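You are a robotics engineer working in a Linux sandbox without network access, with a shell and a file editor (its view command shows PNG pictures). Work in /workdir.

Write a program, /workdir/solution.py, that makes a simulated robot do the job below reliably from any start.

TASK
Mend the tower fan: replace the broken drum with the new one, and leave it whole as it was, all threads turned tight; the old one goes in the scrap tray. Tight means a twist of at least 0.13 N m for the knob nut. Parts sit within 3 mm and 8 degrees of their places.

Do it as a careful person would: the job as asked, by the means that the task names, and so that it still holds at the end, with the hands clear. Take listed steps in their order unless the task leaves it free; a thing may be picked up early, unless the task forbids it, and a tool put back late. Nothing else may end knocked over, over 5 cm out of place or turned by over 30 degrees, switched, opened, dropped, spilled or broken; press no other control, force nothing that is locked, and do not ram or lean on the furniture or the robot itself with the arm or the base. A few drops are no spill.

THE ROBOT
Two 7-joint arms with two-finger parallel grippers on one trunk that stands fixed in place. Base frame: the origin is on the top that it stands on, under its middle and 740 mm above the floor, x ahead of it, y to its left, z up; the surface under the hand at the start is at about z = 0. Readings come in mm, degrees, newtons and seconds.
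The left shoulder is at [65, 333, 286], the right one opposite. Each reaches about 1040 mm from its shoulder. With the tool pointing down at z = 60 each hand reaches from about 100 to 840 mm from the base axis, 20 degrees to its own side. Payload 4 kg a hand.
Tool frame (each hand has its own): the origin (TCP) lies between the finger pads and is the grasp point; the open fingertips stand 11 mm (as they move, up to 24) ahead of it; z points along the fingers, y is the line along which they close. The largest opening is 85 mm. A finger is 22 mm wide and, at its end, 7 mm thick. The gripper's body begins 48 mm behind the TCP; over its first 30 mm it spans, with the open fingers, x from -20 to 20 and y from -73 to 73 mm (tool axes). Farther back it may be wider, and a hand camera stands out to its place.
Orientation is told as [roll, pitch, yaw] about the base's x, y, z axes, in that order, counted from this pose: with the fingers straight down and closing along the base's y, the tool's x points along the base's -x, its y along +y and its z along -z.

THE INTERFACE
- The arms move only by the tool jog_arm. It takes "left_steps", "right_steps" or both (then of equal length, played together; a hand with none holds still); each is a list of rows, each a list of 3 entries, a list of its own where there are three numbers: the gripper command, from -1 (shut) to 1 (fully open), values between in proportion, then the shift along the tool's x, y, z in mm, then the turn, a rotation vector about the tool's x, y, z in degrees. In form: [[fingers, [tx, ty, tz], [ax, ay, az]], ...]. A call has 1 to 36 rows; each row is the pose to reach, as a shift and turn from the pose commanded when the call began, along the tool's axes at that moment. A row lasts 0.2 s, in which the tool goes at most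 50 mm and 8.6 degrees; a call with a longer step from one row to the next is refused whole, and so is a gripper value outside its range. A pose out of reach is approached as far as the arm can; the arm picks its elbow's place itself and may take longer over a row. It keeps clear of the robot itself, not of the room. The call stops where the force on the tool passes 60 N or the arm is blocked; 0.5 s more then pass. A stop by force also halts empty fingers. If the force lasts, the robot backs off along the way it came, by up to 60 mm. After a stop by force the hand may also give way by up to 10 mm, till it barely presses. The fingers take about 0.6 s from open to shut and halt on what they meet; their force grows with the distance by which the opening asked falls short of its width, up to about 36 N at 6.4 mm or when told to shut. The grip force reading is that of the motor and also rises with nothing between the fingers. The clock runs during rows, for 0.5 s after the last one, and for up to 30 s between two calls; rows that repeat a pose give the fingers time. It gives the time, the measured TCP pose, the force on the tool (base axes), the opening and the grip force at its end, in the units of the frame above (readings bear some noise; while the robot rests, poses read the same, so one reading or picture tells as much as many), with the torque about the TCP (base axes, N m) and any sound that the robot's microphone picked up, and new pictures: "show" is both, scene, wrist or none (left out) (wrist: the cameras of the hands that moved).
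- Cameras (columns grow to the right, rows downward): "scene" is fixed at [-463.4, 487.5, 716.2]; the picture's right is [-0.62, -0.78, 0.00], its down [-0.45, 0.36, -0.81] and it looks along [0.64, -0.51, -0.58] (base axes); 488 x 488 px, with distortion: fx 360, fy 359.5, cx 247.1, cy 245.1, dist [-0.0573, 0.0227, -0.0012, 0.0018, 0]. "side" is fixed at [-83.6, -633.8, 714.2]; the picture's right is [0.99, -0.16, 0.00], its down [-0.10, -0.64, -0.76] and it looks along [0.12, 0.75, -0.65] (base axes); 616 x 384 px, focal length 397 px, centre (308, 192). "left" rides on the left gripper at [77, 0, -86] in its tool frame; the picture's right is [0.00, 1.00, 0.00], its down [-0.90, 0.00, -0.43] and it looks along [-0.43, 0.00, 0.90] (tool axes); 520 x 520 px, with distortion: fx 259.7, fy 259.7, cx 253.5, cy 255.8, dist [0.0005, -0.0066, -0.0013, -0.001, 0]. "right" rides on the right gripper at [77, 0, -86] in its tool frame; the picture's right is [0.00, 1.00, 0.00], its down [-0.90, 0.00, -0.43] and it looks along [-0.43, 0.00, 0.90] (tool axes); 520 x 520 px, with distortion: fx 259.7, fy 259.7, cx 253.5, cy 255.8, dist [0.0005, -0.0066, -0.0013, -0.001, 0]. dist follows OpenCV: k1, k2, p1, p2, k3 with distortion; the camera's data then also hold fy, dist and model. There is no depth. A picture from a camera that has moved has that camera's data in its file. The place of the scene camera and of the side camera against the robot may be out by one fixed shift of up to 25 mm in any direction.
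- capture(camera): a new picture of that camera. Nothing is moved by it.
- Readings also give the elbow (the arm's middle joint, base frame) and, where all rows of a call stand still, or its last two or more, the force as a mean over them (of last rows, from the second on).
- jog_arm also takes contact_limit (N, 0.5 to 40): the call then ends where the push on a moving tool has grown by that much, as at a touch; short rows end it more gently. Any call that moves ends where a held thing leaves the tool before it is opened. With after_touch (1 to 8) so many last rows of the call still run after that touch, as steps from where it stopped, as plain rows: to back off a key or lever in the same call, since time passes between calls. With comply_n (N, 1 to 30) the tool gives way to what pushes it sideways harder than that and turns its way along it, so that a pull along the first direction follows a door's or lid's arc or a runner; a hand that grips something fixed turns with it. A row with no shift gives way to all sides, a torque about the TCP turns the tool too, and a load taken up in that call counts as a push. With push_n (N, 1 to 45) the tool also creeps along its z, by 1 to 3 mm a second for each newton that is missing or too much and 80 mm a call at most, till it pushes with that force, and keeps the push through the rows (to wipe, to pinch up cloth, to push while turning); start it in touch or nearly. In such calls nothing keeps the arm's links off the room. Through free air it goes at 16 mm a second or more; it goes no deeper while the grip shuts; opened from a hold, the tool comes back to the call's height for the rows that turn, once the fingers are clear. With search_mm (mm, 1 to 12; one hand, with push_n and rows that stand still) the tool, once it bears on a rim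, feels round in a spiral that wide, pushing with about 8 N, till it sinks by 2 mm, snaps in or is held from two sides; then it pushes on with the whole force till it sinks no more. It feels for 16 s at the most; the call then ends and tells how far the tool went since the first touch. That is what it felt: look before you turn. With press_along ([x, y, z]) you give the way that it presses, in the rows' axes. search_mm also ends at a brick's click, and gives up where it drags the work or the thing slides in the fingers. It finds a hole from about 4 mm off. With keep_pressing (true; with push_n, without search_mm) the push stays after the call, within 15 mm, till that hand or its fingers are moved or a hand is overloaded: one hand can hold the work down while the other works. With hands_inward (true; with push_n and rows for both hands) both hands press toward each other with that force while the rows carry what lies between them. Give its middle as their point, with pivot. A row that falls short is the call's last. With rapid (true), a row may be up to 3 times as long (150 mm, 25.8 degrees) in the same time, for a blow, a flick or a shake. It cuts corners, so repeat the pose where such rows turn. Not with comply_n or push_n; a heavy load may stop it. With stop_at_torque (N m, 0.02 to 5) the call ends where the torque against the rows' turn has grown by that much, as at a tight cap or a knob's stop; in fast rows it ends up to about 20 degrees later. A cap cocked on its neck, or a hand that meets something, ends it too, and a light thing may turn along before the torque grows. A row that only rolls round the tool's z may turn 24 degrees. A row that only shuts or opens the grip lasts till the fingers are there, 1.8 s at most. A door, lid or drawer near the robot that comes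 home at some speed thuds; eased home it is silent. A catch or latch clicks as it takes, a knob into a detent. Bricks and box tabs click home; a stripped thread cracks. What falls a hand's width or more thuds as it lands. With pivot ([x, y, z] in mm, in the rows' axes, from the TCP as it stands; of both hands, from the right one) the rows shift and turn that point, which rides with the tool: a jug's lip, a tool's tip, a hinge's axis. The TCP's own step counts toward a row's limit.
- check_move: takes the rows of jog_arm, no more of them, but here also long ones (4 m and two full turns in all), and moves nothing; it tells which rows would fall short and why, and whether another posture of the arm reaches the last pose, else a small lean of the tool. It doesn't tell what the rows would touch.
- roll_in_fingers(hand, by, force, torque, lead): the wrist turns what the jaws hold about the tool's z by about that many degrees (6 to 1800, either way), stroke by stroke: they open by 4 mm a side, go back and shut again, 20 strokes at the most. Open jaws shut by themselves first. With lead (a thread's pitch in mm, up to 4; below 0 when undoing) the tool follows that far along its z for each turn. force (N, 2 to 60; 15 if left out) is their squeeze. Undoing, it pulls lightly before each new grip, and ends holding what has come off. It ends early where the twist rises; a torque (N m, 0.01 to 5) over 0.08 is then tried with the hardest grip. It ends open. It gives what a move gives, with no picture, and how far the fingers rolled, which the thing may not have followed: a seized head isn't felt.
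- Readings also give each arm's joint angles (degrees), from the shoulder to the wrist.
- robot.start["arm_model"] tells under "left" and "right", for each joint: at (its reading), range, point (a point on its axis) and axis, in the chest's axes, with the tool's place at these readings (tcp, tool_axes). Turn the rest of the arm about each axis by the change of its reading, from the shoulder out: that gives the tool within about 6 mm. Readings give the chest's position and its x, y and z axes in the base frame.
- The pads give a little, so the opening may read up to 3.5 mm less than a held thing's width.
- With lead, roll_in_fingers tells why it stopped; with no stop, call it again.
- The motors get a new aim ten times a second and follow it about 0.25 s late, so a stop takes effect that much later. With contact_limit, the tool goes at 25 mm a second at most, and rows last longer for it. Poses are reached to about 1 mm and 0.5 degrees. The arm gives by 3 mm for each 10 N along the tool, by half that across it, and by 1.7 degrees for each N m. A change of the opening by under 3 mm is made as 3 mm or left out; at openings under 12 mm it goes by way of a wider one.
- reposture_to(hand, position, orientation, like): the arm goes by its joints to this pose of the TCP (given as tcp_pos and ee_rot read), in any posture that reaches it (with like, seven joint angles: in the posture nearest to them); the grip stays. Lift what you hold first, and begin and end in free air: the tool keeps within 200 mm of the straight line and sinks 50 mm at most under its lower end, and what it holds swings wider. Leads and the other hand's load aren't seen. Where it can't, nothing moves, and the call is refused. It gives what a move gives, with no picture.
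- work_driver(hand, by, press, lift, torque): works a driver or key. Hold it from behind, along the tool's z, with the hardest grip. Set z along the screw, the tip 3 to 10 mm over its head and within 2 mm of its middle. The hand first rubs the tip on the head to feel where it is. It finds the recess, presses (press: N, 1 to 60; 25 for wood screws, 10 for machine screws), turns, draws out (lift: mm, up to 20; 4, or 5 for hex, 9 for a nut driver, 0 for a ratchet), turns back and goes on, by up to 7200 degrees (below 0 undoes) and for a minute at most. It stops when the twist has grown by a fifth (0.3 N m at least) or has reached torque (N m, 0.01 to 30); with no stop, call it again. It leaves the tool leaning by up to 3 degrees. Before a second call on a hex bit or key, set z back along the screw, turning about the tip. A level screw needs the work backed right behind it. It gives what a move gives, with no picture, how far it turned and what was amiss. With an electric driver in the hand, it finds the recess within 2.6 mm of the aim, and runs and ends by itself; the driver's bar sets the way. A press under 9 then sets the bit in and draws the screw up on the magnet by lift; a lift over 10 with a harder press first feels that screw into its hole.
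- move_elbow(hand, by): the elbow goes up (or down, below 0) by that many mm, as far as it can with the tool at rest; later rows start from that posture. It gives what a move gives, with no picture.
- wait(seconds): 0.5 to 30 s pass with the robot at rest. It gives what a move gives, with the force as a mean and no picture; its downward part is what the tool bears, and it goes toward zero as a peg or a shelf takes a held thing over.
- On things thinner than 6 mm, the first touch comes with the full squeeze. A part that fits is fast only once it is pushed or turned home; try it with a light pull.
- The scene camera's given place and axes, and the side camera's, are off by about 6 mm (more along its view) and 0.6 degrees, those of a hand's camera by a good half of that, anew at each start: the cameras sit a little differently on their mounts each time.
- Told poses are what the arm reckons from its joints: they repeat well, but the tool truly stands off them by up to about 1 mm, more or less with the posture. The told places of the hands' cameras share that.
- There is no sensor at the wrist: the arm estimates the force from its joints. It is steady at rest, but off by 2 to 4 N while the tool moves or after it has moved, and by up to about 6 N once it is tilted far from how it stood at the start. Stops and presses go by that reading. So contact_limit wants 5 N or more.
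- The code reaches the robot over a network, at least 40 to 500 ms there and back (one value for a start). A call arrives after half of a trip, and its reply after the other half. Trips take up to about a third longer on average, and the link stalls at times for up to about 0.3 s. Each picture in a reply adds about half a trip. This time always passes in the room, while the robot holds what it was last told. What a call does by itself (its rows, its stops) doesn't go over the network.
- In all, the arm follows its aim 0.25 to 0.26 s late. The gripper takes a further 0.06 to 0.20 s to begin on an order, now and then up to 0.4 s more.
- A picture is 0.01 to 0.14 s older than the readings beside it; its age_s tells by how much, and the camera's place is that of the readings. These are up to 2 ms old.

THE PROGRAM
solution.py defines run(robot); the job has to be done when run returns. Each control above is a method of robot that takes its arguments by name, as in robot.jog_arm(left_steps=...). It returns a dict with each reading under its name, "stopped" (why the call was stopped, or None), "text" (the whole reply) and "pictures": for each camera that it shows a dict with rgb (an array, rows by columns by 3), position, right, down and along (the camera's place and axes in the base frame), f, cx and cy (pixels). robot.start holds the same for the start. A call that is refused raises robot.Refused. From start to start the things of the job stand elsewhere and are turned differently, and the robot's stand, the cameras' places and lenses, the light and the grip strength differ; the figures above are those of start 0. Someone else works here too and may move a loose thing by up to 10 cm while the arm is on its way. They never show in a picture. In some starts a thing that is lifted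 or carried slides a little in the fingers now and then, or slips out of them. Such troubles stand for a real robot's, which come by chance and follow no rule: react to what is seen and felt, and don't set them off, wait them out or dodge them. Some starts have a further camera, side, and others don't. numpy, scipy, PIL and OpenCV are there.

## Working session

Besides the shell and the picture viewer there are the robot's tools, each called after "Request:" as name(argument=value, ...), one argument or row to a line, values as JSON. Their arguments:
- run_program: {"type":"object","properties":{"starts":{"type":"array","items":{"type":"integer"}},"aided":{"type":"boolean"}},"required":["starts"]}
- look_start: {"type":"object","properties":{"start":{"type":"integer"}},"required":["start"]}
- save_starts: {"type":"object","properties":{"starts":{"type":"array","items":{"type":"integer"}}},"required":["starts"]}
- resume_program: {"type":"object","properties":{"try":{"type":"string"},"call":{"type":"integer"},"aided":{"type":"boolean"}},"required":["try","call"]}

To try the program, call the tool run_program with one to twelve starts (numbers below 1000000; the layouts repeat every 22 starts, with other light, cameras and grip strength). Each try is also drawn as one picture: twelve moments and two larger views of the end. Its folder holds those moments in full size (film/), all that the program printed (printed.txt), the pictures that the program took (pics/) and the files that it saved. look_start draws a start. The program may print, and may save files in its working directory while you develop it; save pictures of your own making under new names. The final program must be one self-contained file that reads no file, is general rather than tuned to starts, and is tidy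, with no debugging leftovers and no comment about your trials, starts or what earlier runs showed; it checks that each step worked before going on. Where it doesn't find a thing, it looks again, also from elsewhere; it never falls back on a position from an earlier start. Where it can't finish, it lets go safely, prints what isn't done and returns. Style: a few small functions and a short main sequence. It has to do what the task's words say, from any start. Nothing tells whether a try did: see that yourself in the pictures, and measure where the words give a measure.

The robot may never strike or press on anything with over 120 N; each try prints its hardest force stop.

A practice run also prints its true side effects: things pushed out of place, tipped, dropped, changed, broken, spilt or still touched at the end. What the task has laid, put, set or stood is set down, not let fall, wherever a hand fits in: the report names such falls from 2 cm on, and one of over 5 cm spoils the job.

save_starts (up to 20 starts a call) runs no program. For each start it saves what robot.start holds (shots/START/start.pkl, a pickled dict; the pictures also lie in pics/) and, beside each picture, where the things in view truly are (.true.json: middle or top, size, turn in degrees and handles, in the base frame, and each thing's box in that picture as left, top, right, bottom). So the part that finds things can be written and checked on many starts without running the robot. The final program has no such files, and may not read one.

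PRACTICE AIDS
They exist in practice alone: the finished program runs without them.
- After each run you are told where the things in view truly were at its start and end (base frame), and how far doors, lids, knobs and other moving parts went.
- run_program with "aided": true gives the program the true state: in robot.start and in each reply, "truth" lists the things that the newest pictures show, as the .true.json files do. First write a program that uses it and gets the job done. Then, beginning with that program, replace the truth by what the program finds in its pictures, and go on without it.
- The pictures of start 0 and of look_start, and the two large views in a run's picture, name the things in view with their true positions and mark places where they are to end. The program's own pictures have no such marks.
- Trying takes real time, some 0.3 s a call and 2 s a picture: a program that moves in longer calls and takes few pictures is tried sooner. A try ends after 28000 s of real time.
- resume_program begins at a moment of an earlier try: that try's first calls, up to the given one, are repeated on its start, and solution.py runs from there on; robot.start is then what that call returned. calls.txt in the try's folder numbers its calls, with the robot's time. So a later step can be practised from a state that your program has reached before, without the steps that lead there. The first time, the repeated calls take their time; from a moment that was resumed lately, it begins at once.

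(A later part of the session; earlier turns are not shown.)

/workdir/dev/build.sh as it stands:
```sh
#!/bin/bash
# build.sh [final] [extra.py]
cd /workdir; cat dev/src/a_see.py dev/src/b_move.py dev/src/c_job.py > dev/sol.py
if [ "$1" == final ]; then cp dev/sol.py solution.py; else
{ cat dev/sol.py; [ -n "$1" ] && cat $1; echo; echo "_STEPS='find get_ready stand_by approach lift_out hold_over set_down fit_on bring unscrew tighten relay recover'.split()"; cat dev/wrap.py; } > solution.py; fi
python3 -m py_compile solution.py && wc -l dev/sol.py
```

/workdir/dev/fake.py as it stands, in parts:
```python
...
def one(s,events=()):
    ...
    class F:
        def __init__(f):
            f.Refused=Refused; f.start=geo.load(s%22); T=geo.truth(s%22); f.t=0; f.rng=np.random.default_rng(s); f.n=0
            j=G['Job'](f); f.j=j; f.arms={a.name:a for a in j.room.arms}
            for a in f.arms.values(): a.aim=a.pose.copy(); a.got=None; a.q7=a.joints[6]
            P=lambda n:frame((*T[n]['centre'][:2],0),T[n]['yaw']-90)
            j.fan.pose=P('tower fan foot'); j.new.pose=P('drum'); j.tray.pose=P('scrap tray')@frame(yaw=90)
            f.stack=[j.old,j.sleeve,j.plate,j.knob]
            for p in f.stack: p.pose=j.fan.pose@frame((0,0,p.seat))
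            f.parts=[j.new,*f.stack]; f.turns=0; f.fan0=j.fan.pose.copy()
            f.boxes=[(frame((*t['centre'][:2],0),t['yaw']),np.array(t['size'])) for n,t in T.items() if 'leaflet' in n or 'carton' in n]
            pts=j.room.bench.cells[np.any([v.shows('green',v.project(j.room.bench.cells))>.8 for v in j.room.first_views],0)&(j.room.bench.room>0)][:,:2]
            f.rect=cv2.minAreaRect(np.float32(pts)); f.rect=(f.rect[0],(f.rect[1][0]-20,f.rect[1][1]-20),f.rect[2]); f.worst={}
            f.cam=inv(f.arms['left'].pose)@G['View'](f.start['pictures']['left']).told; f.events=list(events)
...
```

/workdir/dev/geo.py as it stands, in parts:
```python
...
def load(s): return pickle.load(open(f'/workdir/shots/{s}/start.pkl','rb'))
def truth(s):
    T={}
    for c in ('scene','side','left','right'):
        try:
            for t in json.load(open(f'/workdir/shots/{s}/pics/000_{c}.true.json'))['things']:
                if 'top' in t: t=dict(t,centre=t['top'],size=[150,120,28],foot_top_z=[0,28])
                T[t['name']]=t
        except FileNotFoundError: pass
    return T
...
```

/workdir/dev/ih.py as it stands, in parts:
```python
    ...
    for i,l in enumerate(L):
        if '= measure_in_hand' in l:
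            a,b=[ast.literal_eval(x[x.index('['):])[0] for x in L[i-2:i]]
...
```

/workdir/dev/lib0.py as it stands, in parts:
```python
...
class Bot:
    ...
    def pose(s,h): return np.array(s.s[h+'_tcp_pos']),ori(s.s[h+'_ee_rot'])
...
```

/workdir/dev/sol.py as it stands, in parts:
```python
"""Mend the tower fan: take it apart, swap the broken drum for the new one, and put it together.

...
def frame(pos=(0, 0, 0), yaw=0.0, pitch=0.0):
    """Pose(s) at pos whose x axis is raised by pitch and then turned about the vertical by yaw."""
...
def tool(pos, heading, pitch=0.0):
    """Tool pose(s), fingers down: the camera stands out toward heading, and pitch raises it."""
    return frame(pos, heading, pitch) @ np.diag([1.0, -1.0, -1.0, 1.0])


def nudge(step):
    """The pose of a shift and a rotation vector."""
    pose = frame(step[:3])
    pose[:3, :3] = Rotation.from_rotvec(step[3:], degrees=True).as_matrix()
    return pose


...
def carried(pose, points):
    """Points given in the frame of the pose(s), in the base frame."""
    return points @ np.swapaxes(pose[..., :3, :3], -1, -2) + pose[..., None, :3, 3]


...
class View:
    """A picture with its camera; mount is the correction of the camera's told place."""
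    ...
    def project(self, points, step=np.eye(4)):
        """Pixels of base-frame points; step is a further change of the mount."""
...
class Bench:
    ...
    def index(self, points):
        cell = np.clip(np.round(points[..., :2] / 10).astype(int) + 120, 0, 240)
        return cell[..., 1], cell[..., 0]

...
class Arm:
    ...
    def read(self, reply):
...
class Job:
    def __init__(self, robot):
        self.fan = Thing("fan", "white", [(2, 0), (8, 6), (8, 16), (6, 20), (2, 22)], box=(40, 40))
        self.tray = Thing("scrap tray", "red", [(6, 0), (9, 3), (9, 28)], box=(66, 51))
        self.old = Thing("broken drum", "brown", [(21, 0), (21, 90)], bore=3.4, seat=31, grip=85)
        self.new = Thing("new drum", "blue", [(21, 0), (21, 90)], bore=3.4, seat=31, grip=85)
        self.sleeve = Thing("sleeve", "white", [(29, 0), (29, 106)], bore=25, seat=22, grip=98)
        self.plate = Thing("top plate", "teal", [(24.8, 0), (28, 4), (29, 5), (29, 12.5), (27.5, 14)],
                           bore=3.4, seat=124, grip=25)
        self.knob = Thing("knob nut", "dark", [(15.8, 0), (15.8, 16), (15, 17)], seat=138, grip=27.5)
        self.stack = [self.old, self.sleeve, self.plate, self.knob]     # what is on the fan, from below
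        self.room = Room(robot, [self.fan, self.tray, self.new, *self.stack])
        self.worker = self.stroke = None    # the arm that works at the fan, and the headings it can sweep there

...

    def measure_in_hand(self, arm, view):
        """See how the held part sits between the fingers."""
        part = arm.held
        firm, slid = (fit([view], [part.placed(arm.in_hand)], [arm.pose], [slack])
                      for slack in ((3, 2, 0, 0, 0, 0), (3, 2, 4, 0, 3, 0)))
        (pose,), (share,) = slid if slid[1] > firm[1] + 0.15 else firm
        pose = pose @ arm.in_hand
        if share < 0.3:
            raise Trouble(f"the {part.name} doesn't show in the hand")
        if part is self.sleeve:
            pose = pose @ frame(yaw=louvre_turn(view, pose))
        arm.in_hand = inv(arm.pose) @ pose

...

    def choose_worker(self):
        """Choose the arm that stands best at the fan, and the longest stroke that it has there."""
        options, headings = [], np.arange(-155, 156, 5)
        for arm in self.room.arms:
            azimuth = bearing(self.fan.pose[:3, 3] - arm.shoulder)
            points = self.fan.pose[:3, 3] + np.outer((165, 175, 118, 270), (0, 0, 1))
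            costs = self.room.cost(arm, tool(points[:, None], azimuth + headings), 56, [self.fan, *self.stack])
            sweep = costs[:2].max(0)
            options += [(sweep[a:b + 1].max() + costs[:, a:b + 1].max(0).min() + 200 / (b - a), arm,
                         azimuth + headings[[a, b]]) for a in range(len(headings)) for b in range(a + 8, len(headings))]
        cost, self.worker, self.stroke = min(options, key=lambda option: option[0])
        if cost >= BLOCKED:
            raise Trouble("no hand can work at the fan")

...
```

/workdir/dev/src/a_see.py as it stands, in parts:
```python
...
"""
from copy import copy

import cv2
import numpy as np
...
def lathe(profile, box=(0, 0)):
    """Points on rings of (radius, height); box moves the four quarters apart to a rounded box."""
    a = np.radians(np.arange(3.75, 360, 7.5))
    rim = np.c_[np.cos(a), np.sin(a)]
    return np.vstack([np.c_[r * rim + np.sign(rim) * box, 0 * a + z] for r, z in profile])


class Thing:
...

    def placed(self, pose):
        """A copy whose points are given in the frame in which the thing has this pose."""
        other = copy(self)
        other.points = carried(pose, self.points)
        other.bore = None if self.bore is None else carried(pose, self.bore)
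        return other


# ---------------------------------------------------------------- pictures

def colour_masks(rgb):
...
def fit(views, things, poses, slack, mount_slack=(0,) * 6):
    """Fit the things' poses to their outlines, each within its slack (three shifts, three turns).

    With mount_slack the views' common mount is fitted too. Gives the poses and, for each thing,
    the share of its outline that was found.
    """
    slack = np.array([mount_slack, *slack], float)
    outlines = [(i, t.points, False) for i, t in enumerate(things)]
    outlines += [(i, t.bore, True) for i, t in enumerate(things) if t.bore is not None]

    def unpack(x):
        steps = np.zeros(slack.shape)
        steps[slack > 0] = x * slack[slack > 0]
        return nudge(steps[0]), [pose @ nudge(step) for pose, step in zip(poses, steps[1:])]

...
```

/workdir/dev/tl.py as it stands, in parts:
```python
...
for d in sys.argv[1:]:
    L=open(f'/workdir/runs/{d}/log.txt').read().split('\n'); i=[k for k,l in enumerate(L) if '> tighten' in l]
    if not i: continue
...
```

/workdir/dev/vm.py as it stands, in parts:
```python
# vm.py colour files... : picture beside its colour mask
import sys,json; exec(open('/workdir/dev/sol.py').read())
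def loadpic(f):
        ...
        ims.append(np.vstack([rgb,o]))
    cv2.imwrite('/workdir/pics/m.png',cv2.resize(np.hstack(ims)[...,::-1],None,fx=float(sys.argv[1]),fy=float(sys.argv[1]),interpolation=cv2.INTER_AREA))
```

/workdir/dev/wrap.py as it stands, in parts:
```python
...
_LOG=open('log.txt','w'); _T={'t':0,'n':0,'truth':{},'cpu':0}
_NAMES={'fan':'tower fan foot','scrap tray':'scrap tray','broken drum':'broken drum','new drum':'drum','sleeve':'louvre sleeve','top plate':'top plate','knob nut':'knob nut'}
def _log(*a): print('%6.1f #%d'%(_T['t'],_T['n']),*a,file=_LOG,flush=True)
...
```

```bash
cd /workdir; cat > dev/ds.py <<'E'
# dataset of captures from aided dev runs
import sys,re,ast,json,glob,os,pickle
exec(open('/workdir/dev/sol.py').read()); np.set_printoptions(precision=2,suppress=True,linewidth=200)
NAMES={'fan':'tower fan foot','scrap tray':'scrap tray','broken drum':'broken drum','new drum':'drum','sleeve':'louvre sleeve','top plate':'top plate','knob nut':'knob nut'}
class _R: pass
def things():
    sys.path.insert(0,'/workdir/dev'); import geo
    r=_R(); r.start=geo.load(0); j=Job(r); return j,{t.name:t for t in j.room.things}
def loadpic(f):
    p=json.load(open(f[:-4]+'.json')); p['rgb']=cv2.imread(f)[...,::-1].copy(); return p
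def vec(s): return np.array(ast.literal_eval(s[s.index('['):s.index(']')+1]))
def caps(d):
    pics=[f for f in sorted(glob.glob(d+'/pics/*.png'),key=lambda f:int(os.path.basename(f).split('_')[0])) if not os.path.basename(f).startswith('000')]
    out=[]; pose={}; mount={'left':np.eye(4),'right':np.eye(4)}; w=None; cal={}
    for l in open(d+'/log.txt'):
        m=re.search(r' (jog_|move|wait) ([lr]) .*?-> (\[.*?\]) (\[.*?\])',l)
        if m: pose[m[2]]=nudge(np.r_[vec(m[3]),Rotation.from_euler('xyz',vec(m[4]),degrees=True).as_rotvec(degrees=True)])@tool((0,0,0),180)
        if '= choose_worker' in l: w=l.split('choose_worker ')[1].split()[0]
        if '= calibrate' in l:
            a=re.findall(r'\[.*?\]',l); mount[w]=nudge(np.r_[vec(a[0]),vec(a[1])]); cal[w]=True
        if '   capture' in l:
            cam=l.split()[-1]; n=int(l.split()[1][1:]); tf=d+'/truth_%03d.json'%n
            out.append(dict(run=d,n=n,cam=cam,file=pics[len(out)],pose=pose.get(cam[0]),mount=mount.get(cam),cal=cam in cal,truth={t['name']:t for t in json.load(open(tf))} if os.path.exists(tf) else {},held=None,sights=[]))
        if '= measure_in_hand' in l:
            out[-1]['held']=l.split('measure_in_hand ')[1].split(' [')[0]; out[-1]['est']=vec(l[l.index('inhand'):])
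        if '= sight' in l: out[-1]['sights'].append(re.search(r'sight (.*) (True|False)',l).groups())
    return out
def tpose(c,name):
    t=c['truth'].get(NAMES[name])
    return t and 'centre' in t and frame((*t['centre'][:2],t['foot_top_z'][0]),t['yaw']-90)
def overlay(c,items,box=None,k=3):
    v=View(loadpic(c['file']),c['mount']); im=cv2.resize(v.picture['rgb'][...,::-1],None,fx=k,fy=k,interpolation=cv2.INTER_CUBIC); im=np.uint8(255*(im/255.)**.7)
    for (t,P),col in zip(items,[(0,0,255),(0,255,255),(255,0,255)]):
        for pts in (t.points,t.bore):
            if pts is not None:
                px=(v.project(carried(P,pts))+.5)*k-.5; cv2.polylines(im,[cv2.convexHull(np.int32(px*16))],True,col,1,cv2.LINE_AA,4)
    px=v.project(carried(items[0][1],items[0][0].points))*k; m=(px.max(0)+px.min(0))/2; h=box or int(np.ptp(px,axis=0).max()*.7)
    im=cv2.resize(cv2.getRectSubPix(im,(2*h,2*h),tuple(map(float,m))),(400,400),interpolation=cv2.INTER_AREA); cv2.putText(im,'%s#%d'%(c['run'][5:],c['n']),(3,14),0,.5,(0,255,255)); return im
def sheet(ims,cols=4,f='pics/m.png'):
    ims=list(ims)
    while len(ims)%cols: ims.append(ims[0]*0)
    cv2.imwrite(f,np.vstack([np.hstack(ims[i:i+cols]) for i in range(0,len(ims),cols)]))
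E
cat > dev/t4.py <<'E'
exec(open('dev/ds.py').read()); j,T=things()
C=[c for d in sorted(glob.glob('runs/017_*')) for c in caps(d) if c['held'] and c['cal']]
import collections; R=collections.defaultdict(list)
for c in C:
    t=T[c['held']]; P=tpose(c,t.name)
    if P is None or P is False: continue
    ih=(inv(c['pose'])@P)[:3,3]; c['ih']=ih; R[t.name].append('%s#%d %.0f/%.0f'%(c['run'][14:],c['n'],ih[2],c['est'][2]))
for n in R: print(n,T[n].grip,'true/est z:',' '.join(R[n]))
sel=[c for c in C if (c['run'][14:],c['n']) in [('13',102),('17',101),('21',398),('7',156),('8',150),('21',521),('19',214),('2',85),('7',135),('7',187),('0',188),('7',170)]]
sheet([overlay(c,[(T[c['held']],tpose(c,c['held']))]) for c in sel])
E
python3 dev/t4.py
```

```text
knob nut 27.5 true/est z: 0#80 27/27 0#84 27/27 0#245 27/27 0#248 27/27 1#81 27/29 1#85 29/29 11#78 27/28 13#82 26/28 13#85 27/28 17#80 27/28 17#84 27/28 17#256 28/28 17#259 27/28 19#76 27/28 19#82 28/28 19#211 28/28 19#214 28/30 2#81 28/28 2#85 27/28 21#381 27/28 21#384 28/28 21#536 27/28 21#539 27/28 3#81 27/27 3#84 27/27 3#236 27/27 3#239 27/27 6#84 26/26 6#87 26/26 7#135 26/29 7#138 27/29 8#129 26/26 8#133 27/26
top plate 25 true/est z: 0#98 26/25 0#101 25/25 0#224 26/26 0#227 26/26 1#100 25/25 1#103 25/25 13#99 25/25 13#102 26/27 17#98 25/25 17#101 25/28 17#235 25/28 17#238 27/28 19#96 25/25 19#101 25/28 19#190 25/25 19#193 26/25 2#99 25/24 2#102 24/24 21#398 25/24 21#401 25/24 21#518 25/25 21#521 28/23 3#100 25/25 3#104 26/25 3#217 25/28 3#221 28/28 6#101 25/24 6#104 24/24 7#153 25/25 7#156 28/28 8#147 26/25 8#150 26/25
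sleeve 98 true/est z: 0#115 99/99 0#118 98/99 0#206 99/98 0#209 97/98 1#117 98/98 1#122 99/98 13#116 98/98 13#119 99/98 17#115 98/99 17#118 98/99 17#214 99/99 17#217 99/99 19#115 99/98 19#118 98/98 19#170 99/98 19#173 98/98 2#116 98/98 2#119 98/98 21#417 99/99 21#420 98/97 21#498 99/97 21#501 99/97 3#120 99/98 3#123 98/98 3#193 99/98 3#196 104/104 6#118 98/98 6#121 98/98 6#177 98/98 6#180 98/98 7#170 99/100 7#173 99/100 8#164 99/98 8#167 98/98 8#218 99/98 8#221 101/102
broken drum 85 true/est z: 0#134 85/85 0#137 85/85 0#153 76/78 0#156 76/78 1#136 85/87 1#139 85/87 13#133 85/85 13#136 85/85 17#132 85/85 17#136 85/85 19#132 86/87 19#135 85/87 2#133 85/87 2#136 85/87 21#434 86/85 21#437 85/85 3#138 85/85 3#141 85/85 3#155 76/75 3#158 76/78 6#138 85/86 6#143 85/86 7#187 85/88 7#190 86/88 8#181 86/88 8#184 86/88
new drum 85 true/est z: 0#170 76/78 0#173 77/78 0#188 85/87 0#191 85/87 17#175 75/76 17#178 76/76 17#196 85/85 17#199 85/85 19#149 87/88 19#152 86/88 21#475 85/85 21#481 85/85 3#175 86/86 3#178 86/88 6#158 86/86 6#161 86/86 8#198 85/87 8#201 86/87
```

View /workdir/pics/m.png

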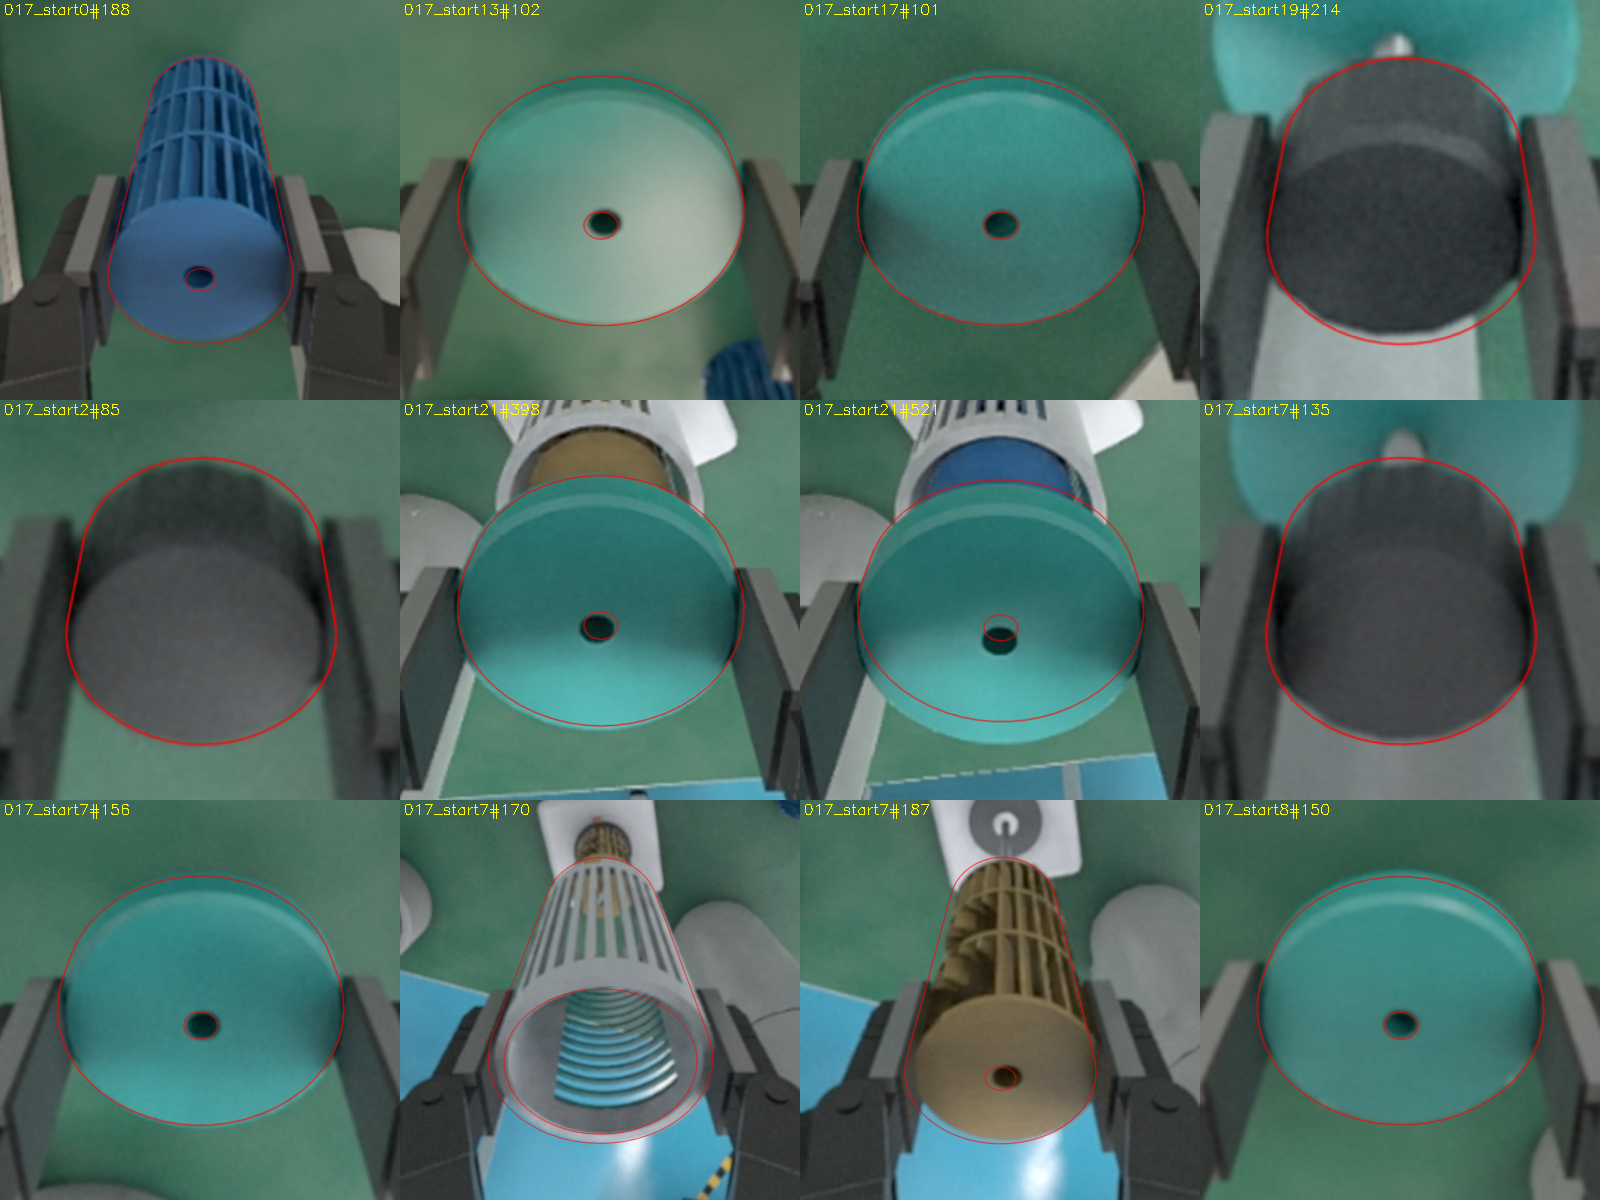

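```bash
cd /workdir; cat > dev/t5.py <<'E'
exec(open('dev/ds.py').read()); j,T=things()
for d in sorted(glob.glob('runs/%s_*'%sys.argv[1])):
    C=[c for c in caps(d) if c['held']]; last=None
    for c in C:
        t=c['truth'].get(NAMES[c['held']])
        if not t: continue
        mid=(inv(c['pose'])@(*t['centre'],1))[:3]; now=(c['held'],mid,t['tilt'],c['n'])
        if last and last[0]==now[0] and c['n']-last[3]<12 and (norm(mid-last[1])>1.9 or abs(now[2]-last[2])>1): print(d[5:],c['held'],'#%d'%last[3],last[1].round(1),last[2],'-> #%d'%c['n'],mid.round(1),now[2],'pitch %.0f'%np.degrees(np.arccos(-c['pose'][2,2])))
        elif now[2]>1 and c['pose'][2,2]<-.99: print(d[5:],c['held'],'#%d'%c['n'],mid.round(1),'tilt',now[2])
        last=now
E
python3 dev/t5.py 017; dev/lg 017 21 518 532
```

```text
017_start1 knob nut #81 [ 1.2  0.1 19.2] 0 -> #85 [ 0.9  0.5 18.6] 3 pitch 3
017_start17 top plate #235 [-0.1 -0.2 18. ] 0 -> #238 [ 0.3 -0.2 18.2] 2 pitch 3
017_start21 top plate #518 [ 0.6 -0.5 18.2] 0 -> #521 [ 1.1 -0.5 17.1] 4 pitch 5
017_start3 broken drum #155 [15.7  0.  34.7] 0 -> #158 [17.9  0.3 35.7] 1 pitch 25
017_start3 sleeve #193 [-0.7  0.5 45.9] 0 -> #196 [-1.   0.3 51.3] 0 pitch 0
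017_start3 top plate #217 [-1.4 -0.3 17.4] 0 -> #221 [-0.7 -0.4 19.1] 2 pitch 2
017_start7 knob nut #135 [ 0.5 -0.3 18.4] 0 -> #138 [ 0.3 -1.5 18. ] 3 pitch 3
017_start7 top plate #153 [ 1.1 -0.9 18. ] 0 -> #156 [ 0.7 -0.7 20.1] 1 pitch 0
017_start8 broken drum #181 [ 1.5  0.2 40.8] 0 -> #184 [ 0.   1.4 39.9] 1 pitch 0
017_start8 sleeve #218 [-0.5  0.4 45.6] 0 -> #221 [ 0.   0.5 48.3] 0 pitch 0
 640.6 #518 fit [('top plate','[-1.7,176.7,75.2] y-20.0 t0.2',0.51)]
 640.6 #518 fit [('top plate','[-4.8,178,75] y-20.0 t4.0',0.73)]
 640.6 #518 = measure_in_hand top plate [-3.3,177.1,49.9] y-169.9 t4.2 inhand [-1.9,-0.7,25.3] y149.9 t4.4 TRUE [-1,176] z50.0 y-80.0 t0
 640.6 #518 > hold_over right on_fan
 640.6 #518 = route right 7 rows to [80,554,191,-90,-4] maxcost 2.7
 643.6 #520 jog_ r 7 ([130.2,-90.7,-116.2],[-1,-4,-11]) -> [152.2,215.6,191.1] [0.3,-4.5,170.5] F [-1,-0.6,0.6] Tz 0.02 w 57.5 
 643.6 #521 fit [('top plate','[155,215.1,190.9] y-9.5 t4.5',0.27)]
 643.6 #521 fit [('top plate','[157.4,214.6,192.4] y-9.5 t8.9',0.82)]
 643.6 #521 = measure_in_hand top plate [151.8,216.1,167.7] y-159.4 t4.5 inhand [1.3,-0.6,23.4] y150.0 t0.1 TRUE [152,216] z163.0 y-70.0 t4
 643.6 #521 fit [('fan','[148.5,217.9,0] y-159.5 t0.0',0.73)]
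 643.6 #521 = sight fan True [148.5,217.9,0] y-159.5 t0.0 TRUE [149,217] z0.0 y-69.0 t0
 643.6 #521 > fit_on right 
 644.7 #522 jog_ r 1 ([-4.2,-0.7,14.1],[0,4,0]) -> [146.6,217.6,177.1] [-0.2,0.1,170.4] F [-0.1,0.5,1.7] Tz 0.0 w 57.5 
 645.6 #523 jog_ r 1 ([0.1,0,3.4],[-0,-0,-0]) -> [146.8,217.6,174.2] [-0.2,0,170.4] F [0.1,0.7,1.3] Tz -0.05 w 57.5 
 647.6 #524 jog_ r 6 {'contact_limit': 7} ([-0.2,0,29.6],[0,0,0]) -> [147,217.3,149.3] [-0.1,0.1,170.4] F [0.5,0.1,3.3] Tz -0.08 w 57.5 STOP stopped in row 6 (right hand): the force on the tool changed by as mu
 648.7 #525 jog_ r 1 ([0,0,0],[0,0,0]) -> [146.5,217.3,149.2] [-0.1,0.1,170.4] F [-0.1,0.3,2.5] Tz -0.08 w 82.5 
 649.9 #526 jog_ r 3 ([-0.4,0.1,-69.9],[0,0,0]) -> [146,217.4,219.6] [-0.2,0,170.4] F [-0.1,0.6,2.1] Tz -0.05 w 82.5 
 649.9 #527 fit [('fan','[148.5,217.2,0] y-159.5 t0.0',0.72)]
 649.9 #527 = sight fan True [148.5,217.2,0] y-159.5 t0.0 TRUE [149,217] z0.0 y-69.0 t0
 649.9 #527 > bring knob nut on_fan
 649.9 #527 = plan knob nut cost 1.7 right [0,0,27.5] y150.0 t0.0
 649.9 #527 > approach right knob nut 
 649.9 #527 = route right 6 rows to [74,422,98,-84,0] maxcost 0.0
 652.4 #529 jog_ r 6 ([52.5,134.6,121.6],[-0,-0,0]) -> [175.8,75.9,97.3] [-0.1,0,169.7] F [0.6,-0.2,3] Tz 0.11 w 56.5 
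 652.4 #530 fit [('knob nut','[177.2,76.1,0] y-160.0 t0.0',0.55)]
 652.4 #530 = sight knob nut True [177.2,76.1,0] y-160.0 t0.0 TRUE [176,76] z0.0 y94.0 t0
 653.5 #531 jog_ r 1 ([1.3,-0.3,25],[-0,-0,-0]) -> [177.4,76.5,72.5] [-0.1,0,170.2] F [-0.8,-0.2,2.4] Tz -0.21 w 56.5 
 655.9 #532 jog_ r 9 {'contact_limit': 8} ([-0,0.1,41],[-0,0,0]) -> [176.7,75.7,30.8] [-0.1,0,170.2] F [1.1,0.1,1.2] Tz 0.06 w 56.5 
```

```bash
cd /workdir; grep -c search_mm runs/017_*/log.txt | tr '\n' ' '; python3 - <<'E'
p='dev/src/a_see.py'; s=open(p).read()
a=s.index("    def placed(self"); b=s.index("\n# ---------------------------------------------------------------- pictures")
s=s[:a].rstrip('\n')+"\n\n"+s[b:]
s=s.replace("from copy import copy\n\n","")
s=s.replace("""        return nudge(steps[0]), [pose @ nudge(step) for pose, step in zip(poses, steps[1:])]""",
"""        return nudge(steps[0]), [frame(pose[:3, 3]) @ nudge(step) @ frame(-pose[:3, 3]) @ pose
                                 for pose, step in zip(poses, steps[1:])]""")
s=s.replace("each within its slack (three shifts, three turns).","each within its slack (base axes: shifts, turns).")
open(p,'w').write(s)
E
dev/build.sh; cat > dev/t6.py <<'E'
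exec(open('dev/ds.py').read()); j,T=things()
C=[c for d in sorted(glob.glob('runs/017_*')) for c in caps(d) if c['cal']]
def ev(t,sel,tag):
    out=[]
    for c,v in sel:
        P=tpose(c,t.name)
        (a,),(sa,)=fit([v],[t],[P],[(3,3,0,0,0,0)]); (b,),(sb,)=fit([v],[t],[a],[(3,3,4,0,0,0)])
        e=(inv(c['pose'])@a-inv(c['pose'])@P)[:3,3]; out.append((e[0],e[1],b[2,3]-P[2,3],sa,sb))
    o=np.array(out); print(tag,len(o),'ex,ey,dz,firm,free: med',np.median(o,0),'mad',np.median(abs(o-np.median(o,0)),0)*1.48,'min',o.min(0)[3:])
for name,profs in (('knob nut',[[(15.8,0),(15.8,16),(15,17)],[(15.6,0),(15.6,15.5),(14.2,17)],[(15.4,0),(15.4,15.5),(14,17)],[(14.6,0),(15.6,1),(15.6,15),(14,17)]]),('top plate',[[(24.8,0),(28,4),(29,5),(29,12.5),(27.5,14)],[(24.8,0),(28.8,4),(28.8,12),(27,14)],[(24.8,0),(29,4),(29,12),(27,14)]]),('new drum',[[(21,0),(21,90)],[(20.7,0),(20.7,90)]]),('broken drum',[[(21,0),(21,90)],[(20.7,0),(20.7,90)]]),('sleeve',[[(29,0),(29,106)],[(28.8,0),(28.8,106)]])):
    t=T[name]
    for kind in('held','bench'):
        sel=[(c,View(loadpic(c['file']),c['mount'])) for c in C if (c['held']==name if kind=='held' else (name,'True') in c['sights']) and NAMES[name] in c['truth'] and c['truth'][NAMES[name]]['tilt']<1]
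        for pr in profs:
            t.points=lathe(pr); ev(t,sel,'%s %s %s'%(name,kind,pr[1]))
E
python3 dev/t6.py
```

```text
runs/017_start0/log.txt:0 runs/017_start1/log.txt:0 runs/017_start11/log.txt:0 runs/017_start13/log.txt:0 runs/017_start17/log.txt:1 runs/017_start19/log.txt:0 runs/017_start2/log.txt:0 runs/017_start21/log.txt:0 runs/017_start3/log.txt:0 runs/017_start6/log.txt:0 runs/017_start7/log.txt:0 runs/017_start8/log.txt:0 1010 dev/sol.py
knob nut held (15.8, 16) 25 ex,ey,dz,firm,free: med [ 0.37 -0.28 -1.8   0.63  0.78] mad [0.67 0.53 0.52 0.18 0.09] min [0.38 0.44]
knob nut held (15.6, 15.5) 25 ex,ey,dz,firm,free: med [-0.   -0.2   0.3   0.75  0.78] mad [0.55 0.55 0.56 0.11 0.1 ] min [0.42 0.46]
knob nut held (15.4, 15.5) 25 ex,ey,dz,firm,free: med [ 0.18 -0.15  1.41  0.62  0.78] mad [0.49 0.55 0.55 0.14 0.07] min [0.4  0.41]
knob nut held (15.6, 1) 25 ex,ey,dz,firm,free: med [ 0.34 -0.16  1.99  0.55  0.79] mad [0.59 0.51 0.7  0.11 0.07] min [0.38 0.38]
knob nut bench (15.8, 16) 16 ex,ey,dz,firm,free: med [ 0.61 -0.25 -4.43  0.65  0.76] mad [0.81 0.28 5.81 0.19 0.19] min [0.48 0.55]
knob nut bench (15.6, 15.5) 16 ex,ey,dz,firm,free: med [ 0.32 -0.23 -1.85  0.71  0.76] mad [0.61 0.62 6.39 0.15 0.19] min [0.53 0.51]
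knob nut bench (15.4, 15.5) 16 ex,ey,dz,firm,free: med [ 0.35 -0.17  0.16  0.7   0.77] mad [0.88 0.95 2.68 0.14 0.15] min [0.53 0.54]
knob nut bench (15.6, 1) 16 ex,ey,dz,firm,free: med [ 0.36 -0.23  0.48  0.68  0.78] mad [0.85 0.55 5.58 0.14 0.12] min [0.53 0.54]
top plate held (28, 4) 27 ex,ey,dz,firm,free: med [ 0.01  0.   -2.1   0.62  0.72] mad [0.8  0.48 3.54 0.16 0.14] min [0.32 0.43]
top plate held (28.8, 4) 27 ex,ey,dz,firm,free: med [-0.15  0.02  0.14  0.57  0.7 ] mad [0.78 0.51 2.55 0.17 0.12] min [0.13 0.42]
top plate held (29, 4) 27 ex,ey,dz,firm,free: med [-0.21  0.01 -1.46  0.65  0.72] mad [0.82 0.52 3.23 0.17 0.12] min [0.24 0.42]
top plate bench (28, 4) 17 ex,ey,dz,firm,free: med [ 0.19 -0.08 -1.97  0.72  0.79] mad [0.71 0.82 1.57 0.07 0.07] min [0.54 0.64]
top plate bench (28.8, 4) 17 ex,ey,dz,firm,free: med [-0.3   0.01 -0.22  0.77  0.78] mad [0.78 0.83 1.35 0.05 0.06] min [0.62 0.64]
top plate bench (29, 4) 17 ex,ey,dz,firm,free: med [-0.1  -0.04 -1.23  0.73  0.78] mad [0.71 0.83 1.35 0.06 0.07] min [0.57 0.65]
new drum held (21, 90) 12 ex,ey,dz,firm,free: med [ 0.51  0.29 -1.15  0.59  0.72] mad [0.56 0.57 0.61 0.15 0.09] min [0.43 0.64]
new drum held (20.7, 90) 12 ex,ey,dz,firm,free: med [ 0.4   0.27 -0.43  0.72  0.8 ] mad [0.43 0.57 0.55 0.12 0.07] min [0.61 0.66]
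new drum bench (21, 90) 11 ex,ey,dz,firm,free: med [ 0.53 -0.25 -0.72  0.93  0.93] mad [1.07 0.5  0.57 0.04 0.04] min [0.71 0.83]
new drum bench (20.7, 90) 11 ex,ey,dz,firm,free: med [ 0.42 -0.24  1.05  0.93  0.94] mad [1.07 0.42 0.5  0.05 0.04] min [0.82 0.84]
broken drum held (21, 90) 22 ex,ey,dz,firm,free: med [ 0.03  0.01 -1.19  0.53  0.74] mad [0.62 0.5  0.94 0.16 0.13] min [0.38 0.47]
broken drum held (20.7, 90) 22 ex,ey,dz,firm,free: med [ 0.05  0.04 -0.16  0.68  0.76] mad [0.51 0.52 0.89 0.16 0.11] min [0.39 0.46]
broken drum bench (21, 90) 15 ex,ey,dz,firm,free: med [ 0.13 -0.07 -0.14  0.92  0.92] mad [0.43 0.53 0.49 0.05 0.04] min [0.68 0.69]
broken drum bench (20.7, 90) 15 ex,ey,dz,firm,free: med [-0.02 -0.05  1.62  0.9   0.93] mad [0.47 0.5  0.57 0.06 0.05] min [0.69 0.71]
sleeve held (29, 106) 30 ex,ey,dz,firm,free: med [0.53 0.11 0.36 0.71 0.7 ] mad [0.57 0.6  0.5  0.1  0.08] min [0.56 0.57]
sleeve held (28.8, 106) 30 ex,ey,dz,firm,free: med [0.57 0.07 0.67 0.71 0.73] mad [0.67 0.61 0.37 0.07 0.09] min [0.46 0.62]
sleeve bench (29, 106) 18 ex,ey,dz,firm,free: med [0.21 0.12 0.72 0.87 0.88] mad [0.82 0.64 0.26 0.04 0.06] min [0.82 0.82]
sleeve bench (28.8, 106) 18 ex,ey,dz,firm,free: med [0.21 0.14 1.18 0.87 0.88] mad [0.71 0.71 0.24 0.02 0.06] min [0.75 0.83]
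```

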